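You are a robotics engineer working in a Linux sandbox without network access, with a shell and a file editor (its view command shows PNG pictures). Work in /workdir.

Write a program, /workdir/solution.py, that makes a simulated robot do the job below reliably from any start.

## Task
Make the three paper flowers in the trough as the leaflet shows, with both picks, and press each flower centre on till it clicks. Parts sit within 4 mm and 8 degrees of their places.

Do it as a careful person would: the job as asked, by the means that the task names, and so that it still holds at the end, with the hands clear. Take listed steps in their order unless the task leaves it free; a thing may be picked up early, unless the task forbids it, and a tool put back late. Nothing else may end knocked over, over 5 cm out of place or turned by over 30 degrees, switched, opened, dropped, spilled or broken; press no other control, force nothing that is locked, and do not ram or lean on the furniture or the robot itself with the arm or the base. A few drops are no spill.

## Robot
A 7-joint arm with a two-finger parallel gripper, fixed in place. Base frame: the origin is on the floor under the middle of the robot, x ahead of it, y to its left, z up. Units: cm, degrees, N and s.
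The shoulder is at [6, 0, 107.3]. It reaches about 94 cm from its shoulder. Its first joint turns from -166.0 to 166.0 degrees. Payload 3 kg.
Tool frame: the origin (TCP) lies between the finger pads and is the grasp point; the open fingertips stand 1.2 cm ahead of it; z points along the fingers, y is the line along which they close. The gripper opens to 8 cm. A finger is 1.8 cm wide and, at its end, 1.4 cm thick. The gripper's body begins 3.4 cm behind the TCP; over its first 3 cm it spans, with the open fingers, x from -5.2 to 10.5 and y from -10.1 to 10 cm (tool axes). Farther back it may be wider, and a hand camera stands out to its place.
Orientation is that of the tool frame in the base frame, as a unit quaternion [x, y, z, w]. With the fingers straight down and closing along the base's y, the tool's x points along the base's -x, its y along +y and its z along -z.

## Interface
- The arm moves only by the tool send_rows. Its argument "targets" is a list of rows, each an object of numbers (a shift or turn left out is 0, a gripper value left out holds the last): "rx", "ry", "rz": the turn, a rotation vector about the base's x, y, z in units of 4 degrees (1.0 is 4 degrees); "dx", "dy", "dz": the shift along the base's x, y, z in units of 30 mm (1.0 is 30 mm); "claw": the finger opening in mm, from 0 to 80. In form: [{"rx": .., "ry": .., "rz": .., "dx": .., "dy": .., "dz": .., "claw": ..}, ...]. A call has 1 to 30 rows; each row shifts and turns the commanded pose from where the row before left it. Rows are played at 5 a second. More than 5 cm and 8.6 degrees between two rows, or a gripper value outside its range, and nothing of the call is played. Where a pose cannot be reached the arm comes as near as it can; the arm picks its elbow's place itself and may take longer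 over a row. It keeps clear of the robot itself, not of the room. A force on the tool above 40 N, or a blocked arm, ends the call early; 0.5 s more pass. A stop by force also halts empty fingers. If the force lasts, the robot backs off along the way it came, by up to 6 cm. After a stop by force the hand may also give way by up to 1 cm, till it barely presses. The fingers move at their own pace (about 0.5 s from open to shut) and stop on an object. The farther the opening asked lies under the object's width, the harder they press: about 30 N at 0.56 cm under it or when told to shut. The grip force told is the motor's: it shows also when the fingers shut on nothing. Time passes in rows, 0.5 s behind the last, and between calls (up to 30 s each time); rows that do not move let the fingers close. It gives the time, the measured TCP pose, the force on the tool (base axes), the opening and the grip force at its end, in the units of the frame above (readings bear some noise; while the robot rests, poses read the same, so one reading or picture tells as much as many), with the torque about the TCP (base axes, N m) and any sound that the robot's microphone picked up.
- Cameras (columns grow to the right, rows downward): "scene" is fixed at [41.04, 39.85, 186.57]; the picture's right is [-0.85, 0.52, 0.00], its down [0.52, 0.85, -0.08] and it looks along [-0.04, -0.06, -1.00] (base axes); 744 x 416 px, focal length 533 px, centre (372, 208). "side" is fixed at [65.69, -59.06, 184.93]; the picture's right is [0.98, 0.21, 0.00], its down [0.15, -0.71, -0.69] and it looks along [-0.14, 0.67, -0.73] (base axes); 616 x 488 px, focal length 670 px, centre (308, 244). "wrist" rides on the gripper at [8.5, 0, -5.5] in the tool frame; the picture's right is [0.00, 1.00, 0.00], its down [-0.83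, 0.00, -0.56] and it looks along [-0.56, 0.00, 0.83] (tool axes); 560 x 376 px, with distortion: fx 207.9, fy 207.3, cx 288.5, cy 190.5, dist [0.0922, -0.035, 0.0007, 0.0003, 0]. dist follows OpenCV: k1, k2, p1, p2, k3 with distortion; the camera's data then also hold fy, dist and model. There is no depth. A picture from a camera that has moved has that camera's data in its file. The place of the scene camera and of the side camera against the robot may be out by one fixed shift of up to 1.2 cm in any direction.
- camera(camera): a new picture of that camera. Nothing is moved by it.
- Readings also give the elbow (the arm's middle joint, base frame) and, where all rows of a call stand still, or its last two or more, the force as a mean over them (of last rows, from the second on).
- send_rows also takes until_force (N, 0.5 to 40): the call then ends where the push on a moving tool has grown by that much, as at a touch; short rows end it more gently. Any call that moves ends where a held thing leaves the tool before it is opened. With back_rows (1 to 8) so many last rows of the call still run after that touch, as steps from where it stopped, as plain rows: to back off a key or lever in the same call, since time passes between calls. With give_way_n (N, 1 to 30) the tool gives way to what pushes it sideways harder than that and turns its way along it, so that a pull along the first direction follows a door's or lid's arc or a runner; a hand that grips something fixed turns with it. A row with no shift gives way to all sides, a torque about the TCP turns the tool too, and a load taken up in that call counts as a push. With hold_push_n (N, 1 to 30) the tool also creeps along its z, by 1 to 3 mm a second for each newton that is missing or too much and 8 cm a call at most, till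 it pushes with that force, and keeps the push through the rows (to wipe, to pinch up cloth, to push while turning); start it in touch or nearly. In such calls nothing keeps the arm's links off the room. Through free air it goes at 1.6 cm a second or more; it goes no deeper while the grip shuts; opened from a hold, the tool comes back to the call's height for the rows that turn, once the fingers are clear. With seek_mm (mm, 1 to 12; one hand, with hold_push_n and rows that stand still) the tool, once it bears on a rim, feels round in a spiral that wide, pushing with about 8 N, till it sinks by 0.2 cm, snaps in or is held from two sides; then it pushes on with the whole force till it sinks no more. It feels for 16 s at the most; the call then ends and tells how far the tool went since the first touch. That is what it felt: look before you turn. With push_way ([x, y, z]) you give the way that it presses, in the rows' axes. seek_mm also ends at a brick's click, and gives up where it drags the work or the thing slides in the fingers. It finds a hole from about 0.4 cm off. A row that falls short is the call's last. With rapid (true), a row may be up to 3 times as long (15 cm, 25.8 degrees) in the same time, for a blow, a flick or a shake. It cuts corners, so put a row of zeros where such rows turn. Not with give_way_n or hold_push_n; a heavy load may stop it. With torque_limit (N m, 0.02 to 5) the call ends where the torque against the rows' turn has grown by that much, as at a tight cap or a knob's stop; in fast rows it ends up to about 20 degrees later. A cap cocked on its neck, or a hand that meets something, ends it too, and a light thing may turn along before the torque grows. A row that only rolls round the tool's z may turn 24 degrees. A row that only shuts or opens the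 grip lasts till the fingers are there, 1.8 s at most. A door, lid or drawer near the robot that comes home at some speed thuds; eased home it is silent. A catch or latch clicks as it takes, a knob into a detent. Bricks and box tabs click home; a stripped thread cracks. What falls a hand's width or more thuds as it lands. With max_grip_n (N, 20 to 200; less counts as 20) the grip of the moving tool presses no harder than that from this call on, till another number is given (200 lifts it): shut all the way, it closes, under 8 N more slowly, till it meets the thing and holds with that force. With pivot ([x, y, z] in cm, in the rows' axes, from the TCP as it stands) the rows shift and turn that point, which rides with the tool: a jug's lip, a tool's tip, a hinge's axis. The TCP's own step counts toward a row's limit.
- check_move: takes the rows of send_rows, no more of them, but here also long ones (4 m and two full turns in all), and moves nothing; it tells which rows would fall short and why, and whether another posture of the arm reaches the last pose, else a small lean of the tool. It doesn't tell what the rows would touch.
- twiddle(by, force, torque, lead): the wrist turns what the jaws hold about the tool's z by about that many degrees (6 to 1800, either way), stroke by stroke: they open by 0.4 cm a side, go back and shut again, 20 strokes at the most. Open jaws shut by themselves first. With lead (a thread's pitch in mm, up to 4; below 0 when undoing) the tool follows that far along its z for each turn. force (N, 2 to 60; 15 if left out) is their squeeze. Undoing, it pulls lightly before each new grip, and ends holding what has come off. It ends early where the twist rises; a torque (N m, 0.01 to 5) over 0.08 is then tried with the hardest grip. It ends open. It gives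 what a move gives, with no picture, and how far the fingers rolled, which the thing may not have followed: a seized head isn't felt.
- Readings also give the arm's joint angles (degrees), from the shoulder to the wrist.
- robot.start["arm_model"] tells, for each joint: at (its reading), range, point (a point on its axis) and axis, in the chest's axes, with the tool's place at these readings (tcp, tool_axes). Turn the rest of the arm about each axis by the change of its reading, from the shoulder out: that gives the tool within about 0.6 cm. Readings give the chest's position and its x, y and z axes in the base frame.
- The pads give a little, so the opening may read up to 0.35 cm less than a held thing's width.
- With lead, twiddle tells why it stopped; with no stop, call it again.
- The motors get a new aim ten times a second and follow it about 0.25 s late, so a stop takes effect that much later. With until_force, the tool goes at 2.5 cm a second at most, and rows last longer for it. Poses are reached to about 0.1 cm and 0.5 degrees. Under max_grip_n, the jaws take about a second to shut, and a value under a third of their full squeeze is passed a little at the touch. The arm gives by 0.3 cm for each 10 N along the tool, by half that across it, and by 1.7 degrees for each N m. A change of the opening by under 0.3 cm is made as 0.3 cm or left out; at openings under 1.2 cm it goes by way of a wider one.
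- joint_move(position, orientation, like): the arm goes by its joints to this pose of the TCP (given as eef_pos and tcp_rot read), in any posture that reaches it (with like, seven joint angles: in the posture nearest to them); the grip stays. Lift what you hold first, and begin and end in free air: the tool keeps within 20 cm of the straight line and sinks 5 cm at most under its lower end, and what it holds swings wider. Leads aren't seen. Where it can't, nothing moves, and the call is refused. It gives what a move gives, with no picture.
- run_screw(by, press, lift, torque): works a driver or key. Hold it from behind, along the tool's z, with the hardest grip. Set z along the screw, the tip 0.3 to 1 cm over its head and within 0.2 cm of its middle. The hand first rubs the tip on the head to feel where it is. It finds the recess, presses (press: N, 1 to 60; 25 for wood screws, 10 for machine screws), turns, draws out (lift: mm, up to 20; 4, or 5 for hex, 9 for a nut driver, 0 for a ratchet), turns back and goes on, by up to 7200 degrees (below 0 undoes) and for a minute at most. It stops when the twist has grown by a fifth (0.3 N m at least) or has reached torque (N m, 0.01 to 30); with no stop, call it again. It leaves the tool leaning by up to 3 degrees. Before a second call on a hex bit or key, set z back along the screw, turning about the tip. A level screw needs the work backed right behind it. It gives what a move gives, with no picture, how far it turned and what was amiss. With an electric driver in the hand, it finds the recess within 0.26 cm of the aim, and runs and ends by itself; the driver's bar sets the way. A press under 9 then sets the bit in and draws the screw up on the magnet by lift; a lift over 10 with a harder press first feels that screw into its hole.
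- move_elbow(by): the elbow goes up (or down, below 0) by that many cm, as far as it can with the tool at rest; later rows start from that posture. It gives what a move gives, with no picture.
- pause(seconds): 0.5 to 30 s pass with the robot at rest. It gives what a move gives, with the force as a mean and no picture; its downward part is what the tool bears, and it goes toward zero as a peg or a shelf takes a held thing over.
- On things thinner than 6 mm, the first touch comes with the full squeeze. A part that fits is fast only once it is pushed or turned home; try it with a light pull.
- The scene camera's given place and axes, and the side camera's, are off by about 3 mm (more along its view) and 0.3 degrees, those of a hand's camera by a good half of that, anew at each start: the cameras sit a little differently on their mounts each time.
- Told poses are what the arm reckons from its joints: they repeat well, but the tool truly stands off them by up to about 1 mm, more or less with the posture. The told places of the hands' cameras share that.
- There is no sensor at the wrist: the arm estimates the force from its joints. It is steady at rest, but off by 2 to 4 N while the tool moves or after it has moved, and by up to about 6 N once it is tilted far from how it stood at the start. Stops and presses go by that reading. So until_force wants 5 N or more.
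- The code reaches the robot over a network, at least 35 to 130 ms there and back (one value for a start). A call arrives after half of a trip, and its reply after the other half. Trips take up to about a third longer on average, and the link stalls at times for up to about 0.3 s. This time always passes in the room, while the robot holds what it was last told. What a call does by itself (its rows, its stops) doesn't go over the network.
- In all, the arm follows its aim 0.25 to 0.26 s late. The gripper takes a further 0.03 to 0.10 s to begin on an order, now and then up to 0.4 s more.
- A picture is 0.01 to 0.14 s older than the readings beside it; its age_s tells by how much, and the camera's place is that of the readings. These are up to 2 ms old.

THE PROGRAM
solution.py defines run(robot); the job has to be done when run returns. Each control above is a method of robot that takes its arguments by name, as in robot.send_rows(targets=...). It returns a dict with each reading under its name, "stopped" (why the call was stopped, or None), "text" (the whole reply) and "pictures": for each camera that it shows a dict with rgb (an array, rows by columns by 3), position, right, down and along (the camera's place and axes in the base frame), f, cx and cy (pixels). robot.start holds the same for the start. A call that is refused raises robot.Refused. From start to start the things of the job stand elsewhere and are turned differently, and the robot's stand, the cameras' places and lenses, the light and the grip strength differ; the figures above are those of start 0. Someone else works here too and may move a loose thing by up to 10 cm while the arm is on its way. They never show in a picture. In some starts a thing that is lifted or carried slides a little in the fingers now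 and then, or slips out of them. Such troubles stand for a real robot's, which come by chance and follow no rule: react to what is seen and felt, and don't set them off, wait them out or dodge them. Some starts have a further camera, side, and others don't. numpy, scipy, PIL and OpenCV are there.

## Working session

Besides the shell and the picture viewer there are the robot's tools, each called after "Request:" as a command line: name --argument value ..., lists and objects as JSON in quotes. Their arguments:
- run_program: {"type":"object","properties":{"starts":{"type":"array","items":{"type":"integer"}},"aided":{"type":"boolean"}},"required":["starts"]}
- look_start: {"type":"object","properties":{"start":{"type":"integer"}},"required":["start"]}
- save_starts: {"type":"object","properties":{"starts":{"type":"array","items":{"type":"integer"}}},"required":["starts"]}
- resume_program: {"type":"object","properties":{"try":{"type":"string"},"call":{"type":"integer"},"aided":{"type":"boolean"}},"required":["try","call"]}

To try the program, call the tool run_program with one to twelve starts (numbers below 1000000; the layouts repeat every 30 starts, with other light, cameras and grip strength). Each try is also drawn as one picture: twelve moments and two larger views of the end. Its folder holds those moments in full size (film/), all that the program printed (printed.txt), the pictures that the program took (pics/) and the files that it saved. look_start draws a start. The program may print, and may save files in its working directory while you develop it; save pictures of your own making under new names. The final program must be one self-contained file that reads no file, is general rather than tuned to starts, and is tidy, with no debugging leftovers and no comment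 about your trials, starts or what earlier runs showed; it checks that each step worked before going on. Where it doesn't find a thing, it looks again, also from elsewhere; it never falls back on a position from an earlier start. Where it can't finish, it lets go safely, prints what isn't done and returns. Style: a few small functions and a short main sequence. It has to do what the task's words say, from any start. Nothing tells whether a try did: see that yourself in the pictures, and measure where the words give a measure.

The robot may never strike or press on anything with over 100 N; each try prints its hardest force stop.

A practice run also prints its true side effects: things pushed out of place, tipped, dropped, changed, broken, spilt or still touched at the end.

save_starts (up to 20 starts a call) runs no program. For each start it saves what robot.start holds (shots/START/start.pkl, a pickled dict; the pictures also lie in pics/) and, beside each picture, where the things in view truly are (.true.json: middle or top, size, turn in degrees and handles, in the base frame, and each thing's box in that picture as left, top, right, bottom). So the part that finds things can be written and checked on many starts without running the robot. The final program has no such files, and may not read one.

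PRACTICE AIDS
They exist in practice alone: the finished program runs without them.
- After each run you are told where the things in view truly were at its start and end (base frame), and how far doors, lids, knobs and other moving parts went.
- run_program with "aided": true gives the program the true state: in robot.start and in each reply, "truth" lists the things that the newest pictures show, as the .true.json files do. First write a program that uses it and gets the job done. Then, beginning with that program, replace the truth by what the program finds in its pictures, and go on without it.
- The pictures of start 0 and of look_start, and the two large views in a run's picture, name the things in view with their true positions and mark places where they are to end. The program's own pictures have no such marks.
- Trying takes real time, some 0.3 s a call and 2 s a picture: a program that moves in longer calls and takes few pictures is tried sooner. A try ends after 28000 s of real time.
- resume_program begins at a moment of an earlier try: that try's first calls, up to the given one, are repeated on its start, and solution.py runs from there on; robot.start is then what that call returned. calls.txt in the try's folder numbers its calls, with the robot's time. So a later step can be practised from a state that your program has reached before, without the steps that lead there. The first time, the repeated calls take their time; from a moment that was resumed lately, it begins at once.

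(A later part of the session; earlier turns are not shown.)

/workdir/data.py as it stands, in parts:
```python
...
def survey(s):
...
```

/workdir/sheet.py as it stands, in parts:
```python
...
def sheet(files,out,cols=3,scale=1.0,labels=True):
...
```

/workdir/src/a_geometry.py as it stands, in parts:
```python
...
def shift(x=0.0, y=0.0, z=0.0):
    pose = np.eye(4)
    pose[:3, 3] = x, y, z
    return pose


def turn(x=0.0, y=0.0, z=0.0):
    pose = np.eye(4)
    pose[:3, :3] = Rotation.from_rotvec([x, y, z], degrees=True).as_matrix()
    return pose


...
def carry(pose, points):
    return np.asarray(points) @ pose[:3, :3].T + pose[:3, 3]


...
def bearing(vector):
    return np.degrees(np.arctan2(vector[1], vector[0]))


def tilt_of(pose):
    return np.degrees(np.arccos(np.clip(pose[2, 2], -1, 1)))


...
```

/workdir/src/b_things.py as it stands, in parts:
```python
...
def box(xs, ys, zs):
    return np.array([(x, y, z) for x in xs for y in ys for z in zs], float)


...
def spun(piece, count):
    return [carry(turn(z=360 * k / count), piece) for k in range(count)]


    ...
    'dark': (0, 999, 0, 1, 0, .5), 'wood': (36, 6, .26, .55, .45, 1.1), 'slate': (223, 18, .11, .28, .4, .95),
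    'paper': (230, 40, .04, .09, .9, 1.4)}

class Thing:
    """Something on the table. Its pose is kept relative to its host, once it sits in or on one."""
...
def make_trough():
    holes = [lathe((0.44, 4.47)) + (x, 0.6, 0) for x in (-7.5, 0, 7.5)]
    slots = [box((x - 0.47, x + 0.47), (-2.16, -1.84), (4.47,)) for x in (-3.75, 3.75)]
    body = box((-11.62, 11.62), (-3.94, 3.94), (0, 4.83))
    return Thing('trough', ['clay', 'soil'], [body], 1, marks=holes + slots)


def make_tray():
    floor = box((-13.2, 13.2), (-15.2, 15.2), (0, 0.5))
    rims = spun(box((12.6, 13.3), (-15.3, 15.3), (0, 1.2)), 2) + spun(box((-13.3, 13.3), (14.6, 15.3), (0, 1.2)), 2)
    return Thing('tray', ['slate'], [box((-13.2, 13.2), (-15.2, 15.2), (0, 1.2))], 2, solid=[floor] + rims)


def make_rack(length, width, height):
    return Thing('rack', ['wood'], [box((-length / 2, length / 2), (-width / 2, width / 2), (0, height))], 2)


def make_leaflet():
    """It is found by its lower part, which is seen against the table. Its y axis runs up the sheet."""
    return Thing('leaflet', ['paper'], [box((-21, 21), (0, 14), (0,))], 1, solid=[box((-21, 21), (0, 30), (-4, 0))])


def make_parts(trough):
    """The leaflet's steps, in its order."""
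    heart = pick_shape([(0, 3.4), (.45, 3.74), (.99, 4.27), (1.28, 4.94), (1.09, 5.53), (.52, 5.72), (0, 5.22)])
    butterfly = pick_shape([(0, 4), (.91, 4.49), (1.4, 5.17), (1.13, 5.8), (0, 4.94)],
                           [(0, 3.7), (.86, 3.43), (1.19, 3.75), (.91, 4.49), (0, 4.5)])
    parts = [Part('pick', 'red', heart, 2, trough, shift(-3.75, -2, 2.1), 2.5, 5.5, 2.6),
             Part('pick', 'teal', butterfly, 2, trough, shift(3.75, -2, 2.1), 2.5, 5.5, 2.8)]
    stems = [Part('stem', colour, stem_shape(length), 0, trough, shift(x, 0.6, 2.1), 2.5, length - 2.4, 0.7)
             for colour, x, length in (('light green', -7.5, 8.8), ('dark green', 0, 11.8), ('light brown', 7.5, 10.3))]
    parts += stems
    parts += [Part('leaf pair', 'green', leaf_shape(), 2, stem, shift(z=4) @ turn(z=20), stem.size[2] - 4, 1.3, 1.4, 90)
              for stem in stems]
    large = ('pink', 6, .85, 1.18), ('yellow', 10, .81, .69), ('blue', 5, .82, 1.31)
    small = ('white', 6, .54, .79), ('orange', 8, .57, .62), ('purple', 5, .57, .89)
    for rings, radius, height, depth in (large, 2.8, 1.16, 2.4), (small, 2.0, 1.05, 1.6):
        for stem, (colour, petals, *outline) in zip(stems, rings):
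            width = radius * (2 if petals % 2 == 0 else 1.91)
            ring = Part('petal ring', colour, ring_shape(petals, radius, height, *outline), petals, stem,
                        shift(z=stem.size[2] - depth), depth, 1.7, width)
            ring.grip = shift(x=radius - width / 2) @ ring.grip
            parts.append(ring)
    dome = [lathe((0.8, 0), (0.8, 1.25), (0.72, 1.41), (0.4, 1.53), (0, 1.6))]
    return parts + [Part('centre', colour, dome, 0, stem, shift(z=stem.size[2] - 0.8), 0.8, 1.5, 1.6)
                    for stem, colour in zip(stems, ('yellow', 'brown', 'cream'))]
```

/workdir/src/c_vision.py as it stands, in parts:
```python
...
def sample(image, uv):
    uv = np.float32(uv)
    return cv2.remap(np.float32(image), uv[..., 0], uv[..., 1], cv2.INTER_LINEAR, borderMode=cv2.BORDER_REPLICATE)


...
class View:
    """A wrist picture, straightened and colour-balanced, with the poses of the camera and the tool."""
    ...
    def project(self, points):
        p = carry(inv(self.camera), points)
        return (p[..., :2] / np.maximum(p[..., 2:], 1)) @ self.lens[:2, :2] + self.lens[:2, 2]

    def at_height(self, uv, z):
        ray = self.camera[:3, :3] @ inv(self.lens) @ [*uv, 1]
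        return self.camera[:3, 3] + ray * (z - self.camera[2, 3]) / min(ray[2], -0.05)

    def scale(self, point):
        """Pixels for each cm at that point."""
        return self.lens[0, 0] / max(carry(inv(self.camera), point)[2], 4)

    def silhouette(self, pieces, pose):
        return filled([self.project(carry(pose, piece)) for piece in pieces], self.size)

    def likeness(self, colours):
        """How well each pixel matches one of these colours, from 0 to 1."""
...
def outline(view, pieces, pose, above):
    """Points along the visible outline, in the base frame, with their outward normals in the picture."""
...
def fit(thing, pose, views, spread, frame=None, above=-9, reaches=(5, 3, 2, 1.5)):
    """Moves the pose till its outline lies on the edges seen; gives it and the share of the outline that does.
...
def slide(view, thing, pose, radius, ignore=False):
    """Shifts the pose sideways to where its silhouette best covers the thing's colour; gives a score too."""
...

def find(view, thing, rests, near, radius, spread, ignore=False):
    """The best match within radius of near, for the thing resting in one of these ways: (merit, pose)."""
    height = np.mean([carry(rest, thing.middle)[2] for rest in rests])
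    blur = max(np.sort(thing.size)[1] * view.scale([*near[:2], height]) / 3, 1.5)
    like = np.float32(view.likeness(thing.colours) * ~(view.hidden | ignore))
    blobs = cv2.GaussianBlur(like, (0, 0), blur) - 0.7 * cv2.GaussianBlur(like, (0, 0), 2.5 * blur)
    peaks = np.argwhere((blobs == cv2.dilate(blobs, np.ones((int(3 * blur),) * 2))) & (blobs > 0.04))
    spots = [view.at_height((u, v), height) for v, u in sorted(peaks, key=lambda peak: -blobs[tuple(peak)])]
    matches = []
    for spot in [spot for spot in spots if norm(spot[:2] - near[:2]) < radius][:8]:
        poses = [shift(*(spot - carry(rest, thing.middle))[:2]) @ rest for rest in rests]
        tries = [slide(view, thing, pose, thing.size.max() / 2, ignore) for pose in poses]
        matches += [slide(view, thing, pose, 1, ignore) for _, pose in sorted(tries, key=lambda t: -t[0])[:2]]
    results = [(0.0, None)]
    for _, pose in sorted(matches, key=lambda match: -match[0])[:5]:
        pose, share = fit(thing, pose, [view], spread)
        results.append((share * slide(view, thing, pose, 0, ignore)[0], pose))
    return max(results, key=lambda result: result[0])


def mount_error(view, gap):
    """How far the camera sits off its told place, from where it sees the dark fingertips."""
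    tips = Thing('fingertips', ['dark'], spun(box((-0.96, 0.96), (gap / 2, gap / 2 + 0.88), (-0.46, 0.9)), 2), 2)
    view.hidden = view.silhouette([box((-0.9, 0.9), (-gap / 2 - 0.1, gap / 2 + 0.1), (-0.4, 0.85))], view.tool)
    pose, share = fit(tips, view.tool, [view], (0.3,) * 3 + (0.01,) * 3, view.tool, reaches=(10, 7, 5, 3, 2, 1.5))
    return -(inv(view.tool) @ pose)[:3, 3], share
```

View /workdir/tmp/s.png

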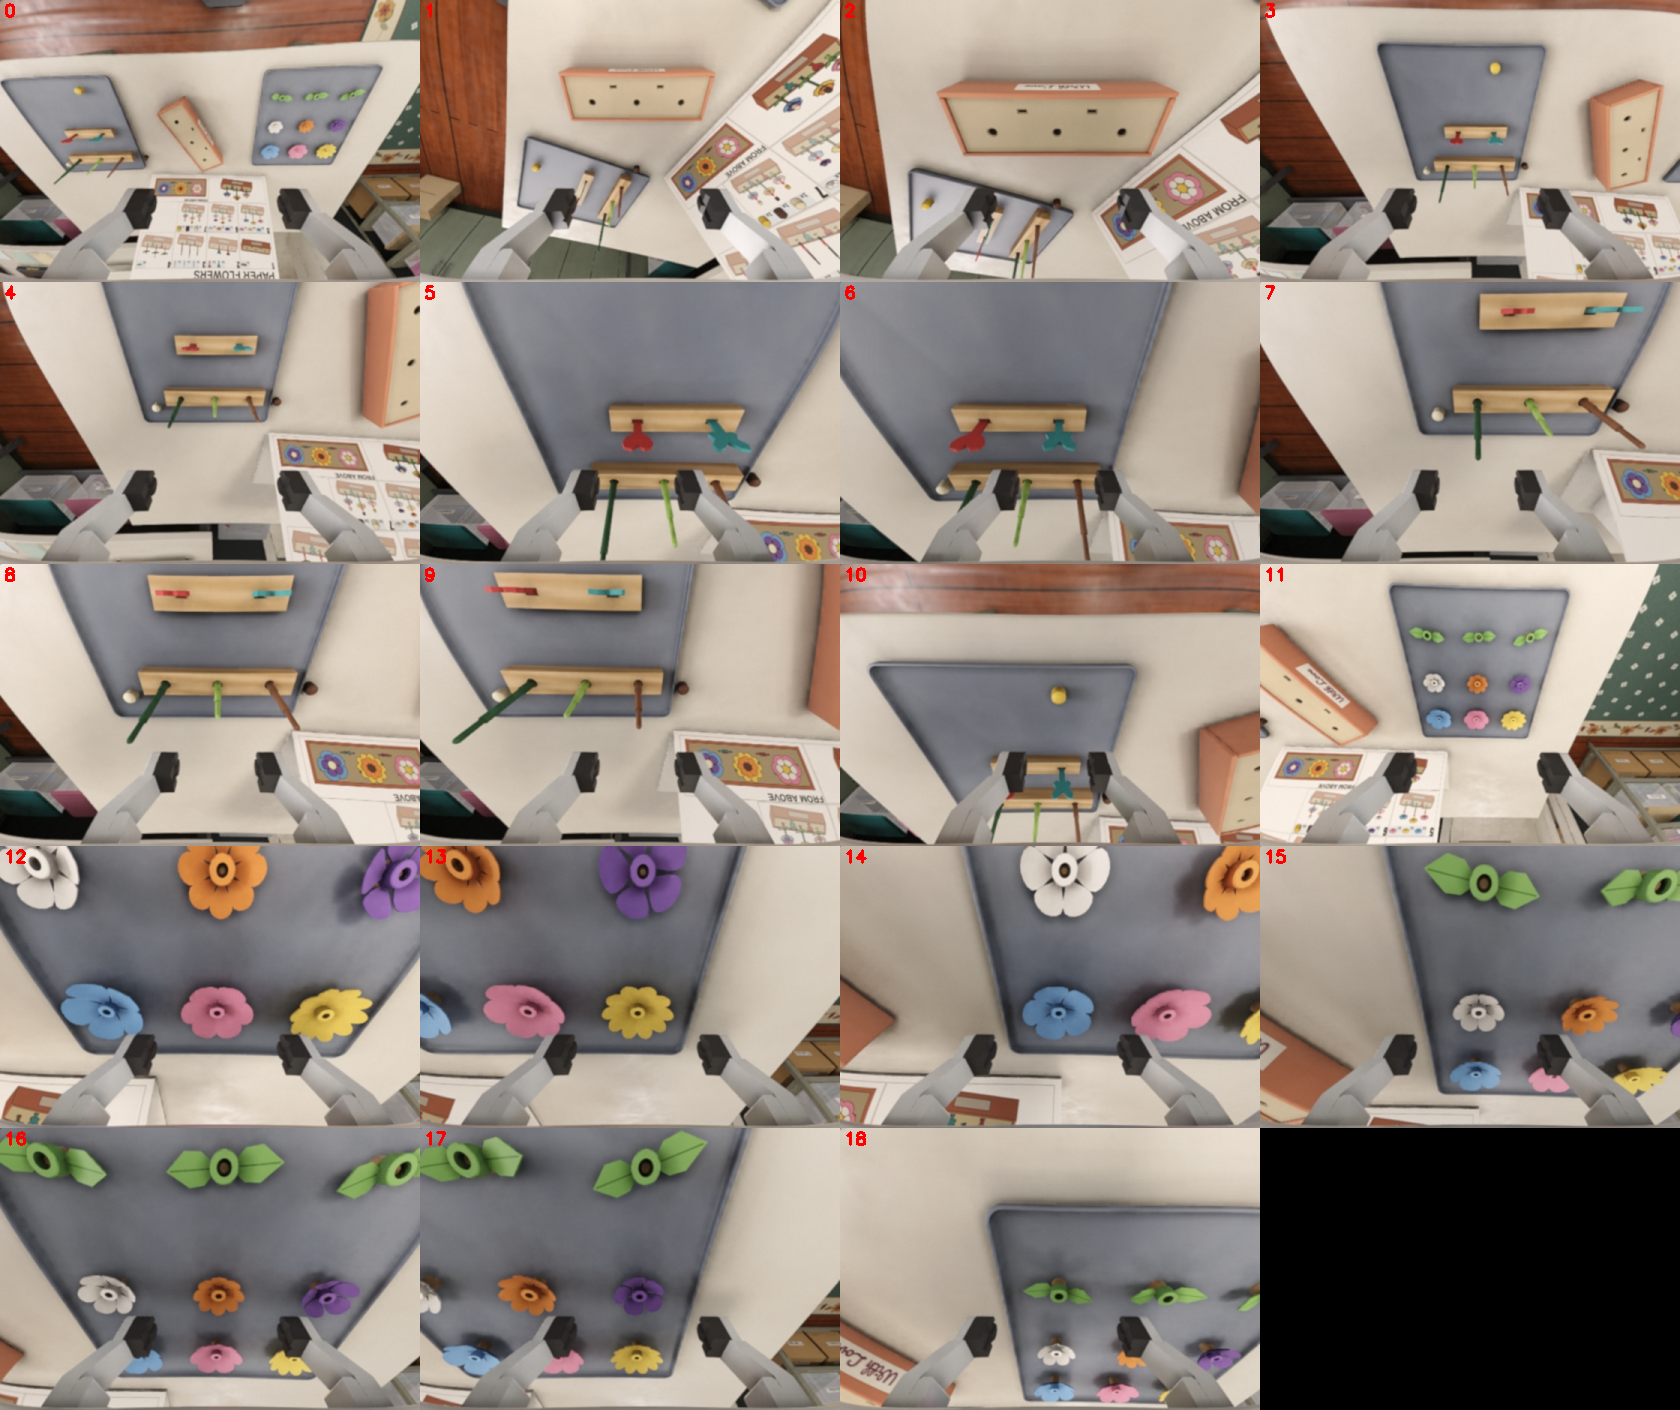

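```bash
cd /workdir; cat src/a_geometry.py src/b_things.py src/c_vision.py > core.py
cat > tv.py <<'E'
from core import *
import core, data, time, sheet
def draw(view,items,scale=2,crop=None):
    im=np.uint8((view.rgb*200).clip(0,255))[...,::-1];im=cv2.resize(im,None,fx=scale,fy=scale,interpolation=cv2.INTER_CUBIC).copy();U=[]
    for thing,pose in items:
        if pose is None: continue
        for pcs in [thing.pieces]+([thing.marks] if thing.marks else []):
            p,n=outline(view,pcs,pose,-9);uv=(view.project(p)+.5)*scale-.5;U.append(uv)
            for u in uv: cv2.circle(im,(int(round(u[0])),int(round(u[1]))),1 if scale>2 else 0,(0,0,255),-1)
    if crop:
        c=np.vstack(U);c=((c.min(0)+c.max(0))/2).astype(int);im=cv2.getRectSubPix(im,crop,(float(c[0]),float(c[1])))
    return im
def views(s):
    L,T=data.survey(s)
    e,sh=mount_error(View(L[0][1],L[0][0]['gap'],np.zeros(3)),L[0][0]['gap'])
    return [View(p,l['gap'],e) for l,p in L],T
def diff(p,t,turns=1):
    d=inv(t)@p;y=bearing(d[:2,0]);k=360/turns if turns else 1e-9
    return np.r_[p[:3,3]-t[:3,3],(y+k/2)%k-k/2,tilt_of(p)].round(2)
E
cat > t2.py <<'E'
from tv import *
ims=[]
for s in data.RUNS:
    V,T=views(s);v=V[0];near=v.at_height((280,130),75)
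    t0=time.time()
    tr=make_trough();m,p=find(v,tr,[shift(z=75)@turn(z=a) for a in range(0,360,15)],near,60,(3,3,.05,.1,.1,15))
    print(s,'trough',round(m,2),diff(p,T['trough']),round(time.time()-t0,2));items=[(tr,p)]
    t0=time.time()
    lf=make_leaflet();m,q=find(v,lf,[shift(z=75)@turn(z=a)@turn(x=59.3) for a in range(0,360,10)],near,70,(3,3,.05,.1,.1,15))
    print('  leaflet',round(m,2),None if q is None else (q[:3,3].round(1),round(bearing(q[:,0]))),round(time.time()-t0,2));items+=[(lf,q)]
    ign=np.zeros(v.size,bool)
    for k in range(2):
        t0=time.time()
        ty=make_tray();m,q=find(v,ty,[shift(z=75)@turn(z=a) for a in range(0,180,15)],near,70,(3,3,.05,.1,.1,15),ign)
        print('  tray',round(m,2),None if q is None else (q[:3,3].round(1),round(bearing(q[:,0]))),round(time.time()-t0,2));items+=[(ty,q)]
        if q is not None: ign|=v.silhouette(ty.pieces,q)
    ims.append(draw(v,items,1.5))
sheet.sheet(ims,'tmp/s.png',2)
E
python3 t2.py
```

```text
30 trough 0.3 [ -34.82   -1.87   -0.   -115.2     0.  ] 0.82
  leaflet 0.14 (array([112.2,  76. ,  75. ]), 115) 0.48
  tray 0.7 (array([27. , 53.6, 75. ]), 134) 0.21
  tray 0.24 (array([73.9,  8.4, 75. ]), 134) 0.14
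33 trough 0.44 [ 0.01 -0.11 -0.   -0.31  0.  ] 0.71
  leaflet 0.24 (array([78.4, 57.3, 75. ]), -47) 0.37
  tray 0.66 (array([31.2, 58.8, 75. ]), 135) 0.2
  tray 0.57 (array([71.9, 13.9, 75. ]), 134) 0.13
37 trough 0.7 [ 0.13 -0.05 -0.   -0.55  0.01] 0.81
  leaflet 0.09 (array([63.8, 71.8, 75. ]), -137) 0.68
  tray 0.67 (array([21.7, 68.8, 75. ]), 135) 0.2
  tray 0.33 (array([62.4, 21.5, 75. ]), 57) 0.12
41 trough 0.73 [ 0.04  0.11 -0.    0.23  0.01] 0.6
  leaflet 0.14 (array([111.6,   4. ,  75. ]), 75) 0.48
  tray 0.68 (array([62.7, 25.4, 75. ]), 89) 0.2
  tray 0.2 (array([ 63.7, -35.7,  75. ]), 90) 0.13
51 trough 0.46 [-1.9000e-01  4.0000e-02 -0.0000e+00 -1.7987e+02  0.0000e+00] 0.61
  leaflet 0.02 (array([58.2, -6.1, 75. ]), -47) 0.4
  tray 0.66 (array([30.2, 52.9, 75. ]), 135) 0.26
  tray 0.26 (array([72.7, 10. , 75. ]), 136) 0.15
59 trough 0.56 [-0.2  -0.37 -0.01 -0.87  0.01] 0.85
  leaflet 0.03 (array([60.3, 58.6, 75. ]), 130) 0.7
  tray 0.73 (array([42.8, 53.5, 75. ]), 130) 0.21
  tray 0.57 (array([84.3, 11.9, 75. ]), 134) 0.13
```

View /workdir/tmp/s.png

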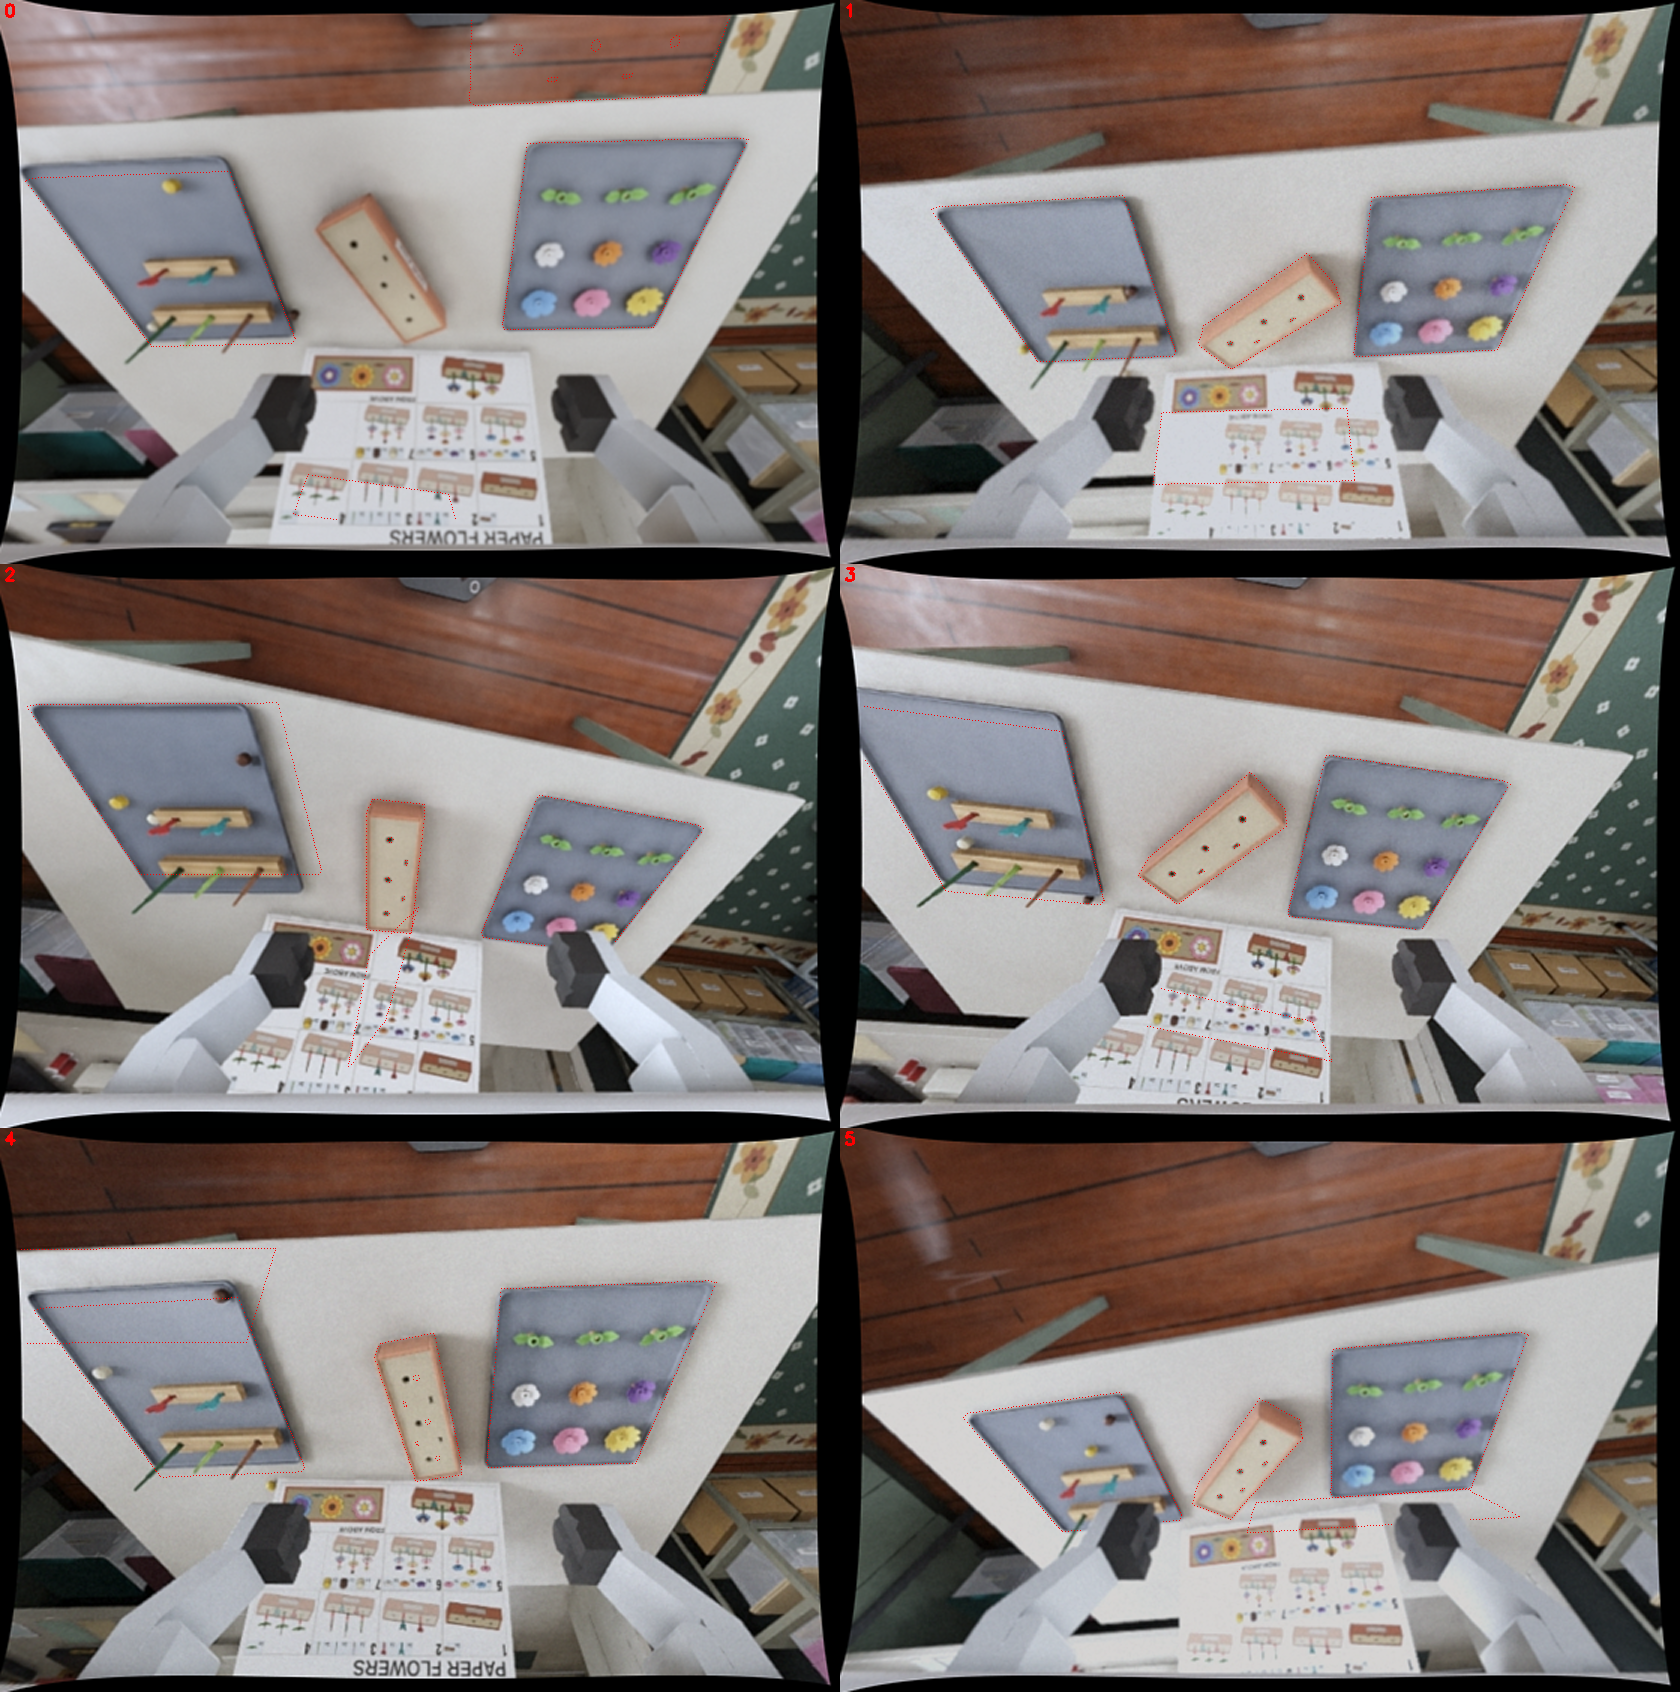

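```bash
cd /workdir; cat > t3.py <<'E'
from tv import *
V,T=views(30)
ims=[]
for k,c in ((0,(275,250)),(4,(470,250)),(9,(440,260)),(1,(440,170))):
    im=np.uint8((V[k].rgb*200).clip(0,255))[...,::-1]
    x0,y0=int(np.clip(c[0]-110,0,340)),c[1]-75
    im=cv2.resize(im[y0:y0+150,x0:x0+220],None,fx=4,fy=4,interpolation=cv2.INTER_CUBIC).copy()
    for x in range(0,560,20):
        if x0<=x<x0+220: cv2.line(im,((x-x0)*4+2,0),((x-x0)*4+2,8),(0,0,255));cv2.putText(im,str(x),((x-x0)*4,34),0,.35,(0,0,255))
    for y in range(0,376,20):
        if y0<=y<y0+150: cv2.line(im,(0,(y-y0)*4+2),(8,(y-y0)*4+2),(0,0,255));cv2.putText(im,str(y),(10,(y-y0)*4+5),0,.35,(0,0,255))
    ims.append(im);print(x0,y0)
sheet.sheet(ims,'tmp/s.png',2)
E
python3 t3.py
```

```text
165 175
340 175
330 185
330 95
```

View /workdir/tmp/s.png

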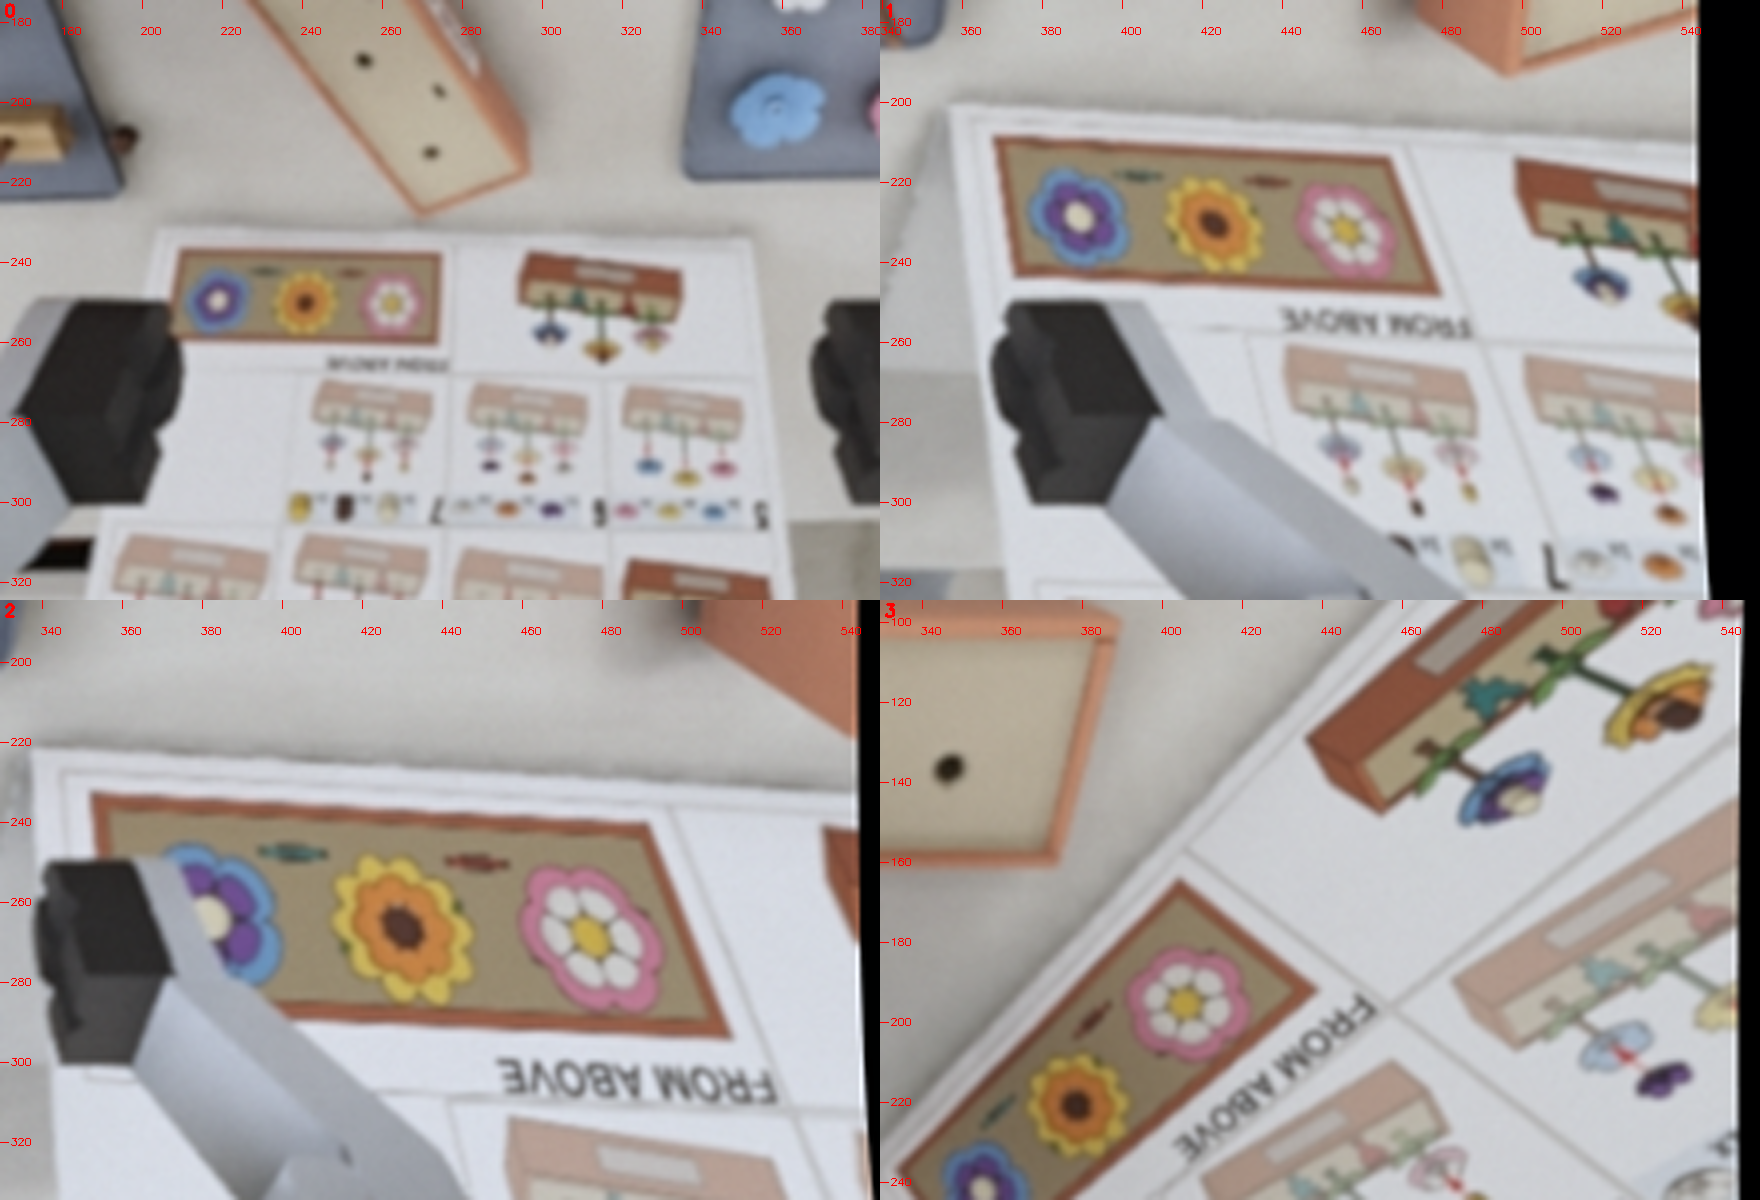

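```bash
cd /workdir; cat > t3.py <<'E'
from tv import *
V,T=views(30)
off={0:(165,175,0,0),4:(340,175,880,0),9:(330,185,0,600),1:(330,95,880,600)}
def uv(k,X,Y): x0,y0,a,b=off[k];return ((X-a-1.5)/4+x0,(Y-b-1.5)/4+y0)
def tri(obs):
    A=np.zeros((3,3));b=np.zeros(3)
    for k,X,Y in obs:
        v=V[k];c=v.camera[:3,3];d=v.camera[:3,:3]@inv(v.lens)@[*uv(k,X,Y),1];d/=norm(d);M=np.eye(3)-np.outer(d,d);A+=M;b+=M@c
    return np.linalg.solve(A,b)
c1=tri([(0,180,249),(4,992,136),(9,90,792),(1,896,1167)])
c2=tri([(0,442,253),(4,1391,156),(9,649,822),(1,1179,878)])
c3=tri([(0,440,346),(4,1442,295),(9,733,1038),(1,1317,990)])
c4=tri([(0,172,343),(4,1013,278)])
s1=tri([(0,157,228),(4,948,102),(9,30,748)])
s2=V[0].at_height(uv(0,751,239),s1[2])
print(c1,c2,c3,c4,s1,s2,norm(s1-s2),sep='\n')
x=(c1-c2);x[2]=0;x/=norm(x);y=c3-c2;y-=x*(x@y);y/=norm(y);print(np.degrees(np.arcsin(y[2])),bearing(x))
o=(s1+s2)/2
for c in c1,c2,c3,c4,s1,s2: print(np.round([(c-o)@x,(c-o)@y,(c-o)@np.cross(x,y)],2))
print(o)
P=shift(*o)@turn(z=bearing(x))@turn(x=59.3)
for s in (30,):
  for k in (0,1,3,4,9):
    v=V[k]
    for nm,pts in (('khaki',[(x,y,0) for x in (7.3,13.3) for y in (5,6,7)]),('rim',[(x,1.75,0) for x in (4,8,12,16)])):
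        print(k,nm,np.median(sample(v.hsv,v.project(carry(P,pts))[None])[0],0).round(2))
# tray corners
ims=[]
for k,c in ((18,(190,110)),(16,(450,40)),(13,(350,270)),(8,(150,190))):
    im=np.uint8((V[k].rgb*200).clip(0,255))[...,::-1]
    ims.append(cv2.resize(cv2.getRectSubPix(im,(160,110),c),None,fx=4,fy=4,interpolation=cv2.INTER_CUBIC))
sheet.sheet(ims,'tmp/s.png',2)
ty=make_tray()
for s in data.RUNS:
    V,T=views(s)
    for ks,ref in (((0,11,12,13,14,15,16,17,18),T['orange']),((0,3,4,5,6,7,8,9,10),T['heart'])):
      out=[]
      for h in (0.6,0.9,1.2,1.5,1.8):
        ty.pieces=[box((-13.2, 13.2), (-15.2, 15.2), (0, h))]
        m,q=find(V[ks[1]],ty,[shift(z=75)@turn(z=a) for a in range(0,180,10)],ref[:3,3],15,(3,3,.05,.1,.1,15))
        if q is None: continue
        q,sh=fit(ty,q,[V[k] for k in ks],(3,3,.01,.01,.01,15),reaches=(12,8,5,3,2,1.5));out.append(round(sh,2))
      print(s,out)
E
python3 t3.py
```

```text
[74.57258842 33.08016836 76.90852143]
[62.61123481 46.84549948 76.9463611 ]
[64.95218424 48.92423365 82.29091592]
[77.16111484 35.59247998 82.07093002]
[75.14331725 31.04465534 75.97530072]
[47.75607441 62.69652288 75.97530072]
41.85572588606441
59.64092075042687 -49.01106442658983
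[19.02  1.24 -0.27]
[ 0.78  1.27 -0.25]
[ 0.75  7.47 -0.25]
[18.82  7.51 -0.77]
[ 2.093e+01 -2.000e-02  4.000e-02]
[-2.093e+01  2.000e-02 -4.000e-02]
[61.44969583 46.87058911 75.97530072]
0 khaki [39.14  0.29  0.72]
0 rim [24.3  0.3  0.7]
1 khaki [36.71  0.31  0.6 ]
1 rim [25.35  0.39  0.58]
3 khaki [2.256e+02 5.000e-02 5.700e-01]
3 rim [22.5   0.21  0.62]
4 khaki [39.69  0.27  0.75]
4 rim [22.59  0.36  0.71]
9 khaki [38.84  0.25  0.75]
9 rim [23.3   0.41  0.7 ]
30 [np.float64(0.21), np.float64(0.27), np.float64(0.3), np.float64(0.11), np.float64(0.14)]
30 [np.float64(0.2), np.float64(0.24), np.float64(0.32), np.float64(0.33), np.float64(0.2)]
33 [np.float64(0.22), np.float64(0.4), np.float64(0.42), np.float64(0.23), np.float64(0.17)]
33 [np.float64(0.14), np.float64(0.32), np.float64(0.19), np.float64(0.16), np.float64(0.15)]
37 [np.float64(0.3), np.float64(0.44), np.float64(0.44), np.float64(0.3), np.float64(0.14)]
37 [np.float64(0.26), np.float64(0.34), np.float64(0.28), np.float64(0.25), np.float64(0.17)]
41 [np.float64(0.32), np.float64(0.47), np.float64(0.37), np.float64(0.18), np.float64(0.24)]
41 [np.float64(0.29), np.float64(0.6), np.float64(0.35), np.float64(0.21), np.float64(0.19)]
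51 [np.float64(0.17), np.float64(0.32), np.float64(0.38), np.float64(0.26), np.float64(0.22)]
51 [np.float64(0.09), np.float64(0.14), np.float64(0.14), np.float64(0.08), np.float64(0.07)]
59 [np.float64(0.12), np.float64(0.19), np.float64(0.31), np.float64(0.17), np.float64(0.18)]
59 [np.float64(0.19), np.float64(0.26), np.float64(0.27), np.float64(0.19), np.float64(0.11)]
```

View /workdir/tmp/s.png

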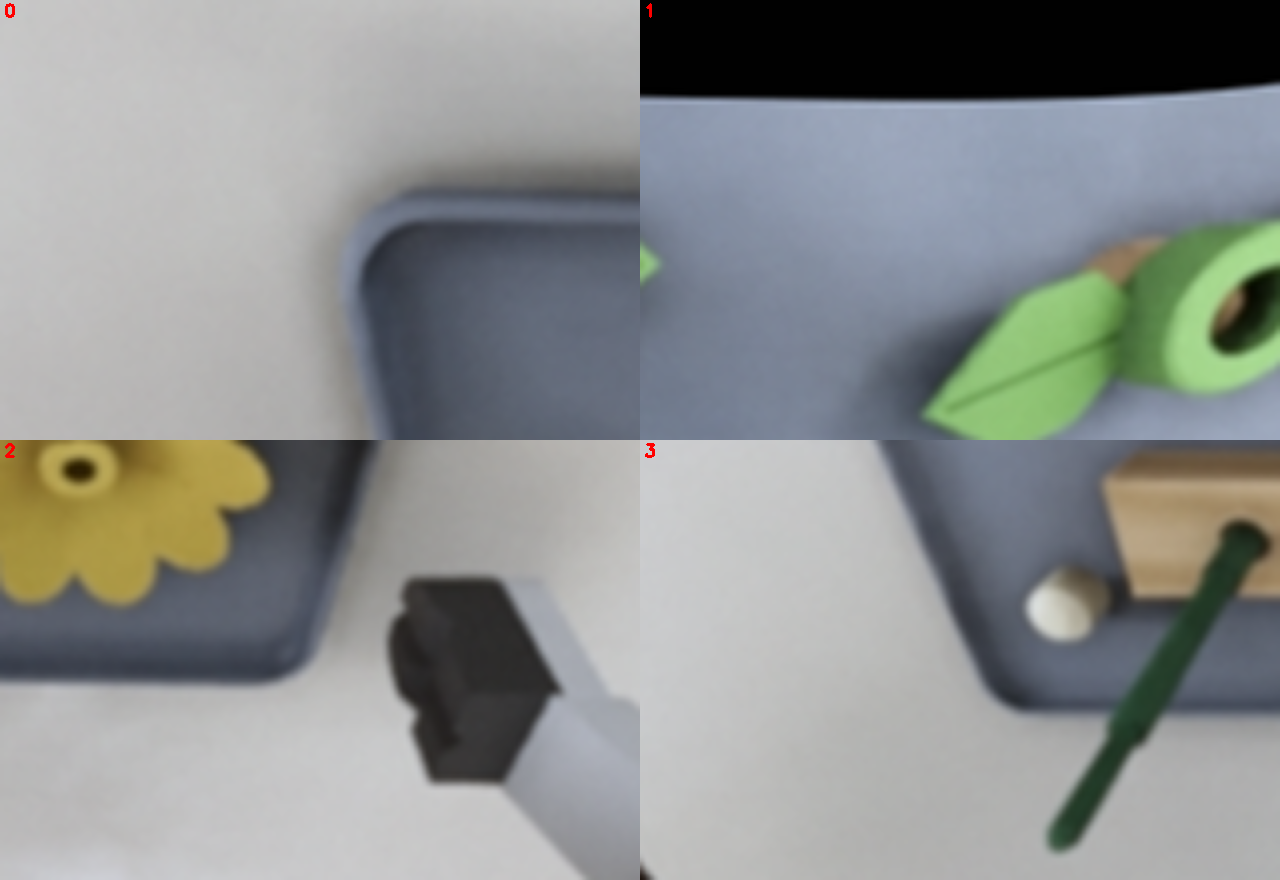

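```bash
cd /workdir; cat > t3.py <<'E'
from tv import *
for s in data.RUNS:
    V,T=views(s)
    for ks,ref in (((0,11),T['orange']),((0,3),T['heart'])):
      for k in ks:
        v=V[k];m=np.uint8((v.likeness(['slate'])>.4)&~v.hidden)
        m=cv2.morphologyEx(m,cv2.MORPH_OPEN,np.ones((3,3)))
        cs=cv2.findContours(m,cv2.RETR_EXTERNAL,cv2.CHAIN_APPROX_NONE)[0]
        u=v.project(ref[:3,3])
        c=max([c for c in cs if cv2.pointPolygonTest(cv2.convexHull(c),tuple(map(float,u)),False)>0],key=cv2.contourArea)
        r=cv2.minAreaRect(np.float32([v.at_height(p,75.9)[:2] for p in c[:,0]]))
        print(s,k,np.round(r[0],1),np.round(sorted(r[1]),1),round(r[2],1),end=' | ')
      print()
E
python3 t3.py
```

```text
30 0 [27.1 53.7] [26.9 30.9] 43.6 | 30 11 [26.9 53.8] [27.1 31. ] 43.6 | 
30 0 [72.4  7.5] [27.4 31. ] 44.5 | 30 3 [72.4  7.7] [27.1 30.9] 44.6 | 
33 0 [31.4 58.8] [26.9 31. ] 44.8 | 33 11 [31.5 58.9] [26.9 30.8] 44.8 | 
33 0 [71.6 14.1] [27.3 30.4] 44.9 | 33 3 [72.1 14.2] [27. 31.] 44.1 | 
37 0 [21.7 68.9] [27.2 31.1] 45.2 | 37 11 [21.6 69.1] [27.1 31. ] 45.2 | 
37 0 [65.1 22.2] [27.5 30.7] 56.1 | 37 3 [65.2 22.2] [27.2 30.9] 56.2 | 
41 0 [62.8 25.4] [27. 31.] 89.1 | 41 11 [62.7 25.4] [26.9 30.8] 88.9 | 
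41 0 [ 61.4 -35.4] [27.2 31. ] 89.0 | 41 3 [ 61.6 -35.4] [27.  30.9] 89.9 | 
51 0 [30.4 52.9] [27.1 30.9] 44.6 | 51 11 [30.4 52.9] [27.  30.8] 44.8 | 
51 0 [70.9  8.7] [27.2 30.8] 45.3 | 51 3 [71.2  8.7] [27.  30.8] 45.8 | 
59 0 [42.9 53.5] [27.1 31.3] 40.3 | 59 11 [42.9 53.6] [27. 31.] 40.6 | 
59 0 [84.  12.2] [27.2 30.7] 43.7 | 59 3 [84.5 12.4] [27.1 30.9] 43.8 | 
```

```bash
cd /workdir; python3 - <<'E'
import re
b=open('src/b_things.py').read()
b=b[:b.index('def make_tray')]+'''def make_tray():
    body = box((-13.4, 13.4), (-15.4, 15.4), (0, 1))
    rims = spun(box((12.8, 13.5), (-15.5, 15.5), (0, 1)), 2) + spun(box((-13.5, 13.5), (14.8, 15.5), (0, 1)), 2)
    return Thing('tray', ['slate'], [body], 2, solid=[body * [1, 1, 0.5]] + rims)


def make_rack(length, width, height):
    return Thing('rack', ['wood'], [box((-length / 2, length / 2), (-width / 2, width / 2), (0, height))], 2)


def make_leaflet():
    """It is found by its large coloured panel. Its y axis runs up the sheet."""
    panel, sheet = box((0.8, 19), (2.2, 8.4), (0,)), box((-21, 21), (0, 31), (-4, 0))
    return Thing('leaflet', ['print'], [panel], 1, solid=[sheet])


'''+b[b.index('def make_parts'):]
b=b.replace("'paper': (230, 40, .04, .09, .9, 1.4)","'print': (0, 999, .24, .8, .4, 1.1)")
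open('src/b_things.py','w').write(b)
c=open('src/c_vision.py').read()
c=c[:c.index('def find(view')]+'''def merit(view, thing, pose, share, ignore=False):
    """How well the thing matches at this pose, by its edges, its colour and its dark marks: 0 to 1."""
    score = share * slide(view, thing, pose, 0, ignore)[0]
    if thing.marks:
        spots = view.project(carry(pose, [mark.mean(0) for mark in thing.marks]))
        score *= np.clip(1.4 - 1.2 * sample(view.hsv[..., 2], spots[None]).mean(), 0.1, 1)
    return score


def find(view, thing, rests, near, radius, spread, ignore=False):
    """The best match within radius of near, for the thing resting in one of these ways: (merit, pose)."""
    height = np.mean([carry(rest, thing.middle)[2] for rest in rests])
    blur = max(np.sort(thing.size)[1] * view.scale([*near[:2], height]) / 3, 1.5)
    like = np.float32(view.likeness(thing.colours) * ~(view.hidden | ignore))
    blobs = cv2.GaussianBlur(like, (0, 0), blur) - 0.7 * cv2.GaussianBlur(like, (0, 0), 2.5 * blur)
    peaks = np.argwhere((blobs == cv2.dilate(blobs, np.ones((int(3 * blur),) * 2))) & (blobs > 0.03))
    spots = [view.at_height((u, v), height) for v, u in sorted(peaks, key=lambda peak: -blobs[tuple(peak)])]
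    matches = []
    for spot in [spot for spot in spots if norm(spot[:2] - near[:2]) < radius][:8]:
        for reach in thing.size.max() / 2, thing.size.max() / 5:
            poses = [shift(*(spot - carry(rest, thing.middle))[:2]) @ rest for rest in rests]
            tries = sorted((slide(view, thing, pose, reach, ignore) for pose in poses), key=lambda t: -t[0])
            spot = carry(tries[0][1], thing.middle)
        matches += tries[:2]
    results = [(0.0, None)]
    for _, pose in sorted(matches, key=lambda match: -match[0])[:6]:
        pose, share = fit(thing, pose, [view], spread, reaches=(8, 5, 3, 2, 1.5))
        results.append((merit(view, thing, pose, share, ignore), pose))
    return max(results, key=lambda result: result[0])


'''+c[c.index('def mount_error'):]
open('src/c_vision.py','w').write(c)
E
cat src/a_geometry.py src/b_things.py src/c_vision.py > core.py
cat > t2.py <<'E'
from tv import *
ims=[]
SP=(3,3,.05,.1,.1,15)
for s in data.RUNS:
    V,T=views(s);v=V[0];near=v.at_height((280,130),75)
    ign=np.zeros(v.size,bool);items=[]
    for k in range(2):
        t0=time.time()
        ty=make_tray();m,q=find(v,ty,[shift(z=75)@turn(z=a) for a in range(0,180,15)],near,70,SP,ign)
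        print('  tray',round(m,2),None if q is None else (q[:3,3].round(1),round(bearing(q[:,0]))),round(time.time()-t0,2));items+=[(ty,q)]
        if q is not None: ign|=v.silhouette(ty.pieces,q)
    t0=time.time();near=(items[0][1][:3,3]+items[1][1][:3,3])/2
    tr=make_trough();m,p=find(v,tr,[shift(z=75)@turn(z=a) for a in range(0,360,15)],near,25,SP,ign)
    print(s,'trough',round(m,2),diff(p,T['trough']),round(time.time()-t0,2));items+=[(tr,p)];ign|=v.silhouette(tr.pieces,p)
    t0=time.time()
    lf=make_leaflet();m,q=find(v,lf,[shift(z=75)@turn(z=bearing(near)-90+a)@turn(x=59.3) for a in range(-60,61,10)],near,45,SP,ign)
    print('  leaflet',round(m,2),None if q is None else (q[:3,3].round(1),round(bearing(q[:,0]))),round(time.time()-t0,2));items+=[(lf,q)]
    lf2=make_leaflet();lf2.pieces=[box((-21,21),(0,31),(0,))];items+=[(lf2,q)]
    ims.append(draw(v,items,1.5))
sheet.sheet(ims,'tmp/s.png',2)
E
python3 t2.py
```

```text
  tray 0.69 (array([27.1, 53.7, 75. ]), 134) 0.29
  tray 0.59 (array([72.7,  7.1, 75. ]), 135) 0.2
30 trough 0.49 [ 0.36 -0.16  0.01 -0.15  0.01] 0.74
  leaflet 0.75 (array([61.4, 46.6, 75. ]), -49) 0.42
  tray 0.62 (array([31.2, 59. , 75. ]), 135) 0.24
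  tray 0.59 (array([72.1, 13.9, 75. ]), 134) 0.17
33 trough 0.24 [-0.   -0.12 -0.   -0.31  0.  ] 0.51
  leaflet 0.67 (array([64.2, 49.8, 75. ]), -45) 0.39
  tray 0.65 (array([21.7, 69. , 75. ]), 135) 0.23
  tray 0.19 (array([60.2, 18.1, 75. ]), 56) 0.2
37 trough 0.49 [ 0.13 -0.05 -0.   -0.55  0.01] 0.59
  leaflet 0.49 (array([57.3, 56.9, 75. ]), -45) 0.41
  tray 0.68 (array([62.8, 25.4, 75. ]), 89) 0.3
  tray 0.5 (array([ 61.4, -35.8,  75. ]), 90) 0.18
41 trough 0.58 [ 0.04  0.11 -0.    0.23  0.01] 0.55
  leaflet 0.6 (array([81.2,  0.7, 75. ]), -95) 0.44
  tray 0.62 (array([30.4, 52.9, 75. ]), 134) 0.31
  tray 0.54 (array([71.2,  8.3, 75. ]), 136) 0.21
51 trough 0.42 [-0.18  0.03 -0.    0.19  0.  ] 0.33
  leaflet 0.66 (array([65.2, 43.1, 75. ]), -49) 0.46
  tray 0.56 (array([84.5, 11.9, 75. ]), 134) 0.25
  tray 0.07 (array([39.6, 51.2, 75. ]), 27) 0.16
59 trough 0.3 [-0.19 -0.36 -0.01 -0.81  0.01] 0.12
  leaflet 0.5 (array([74.3, 47.7, 75. ]), -43) 0.38
```

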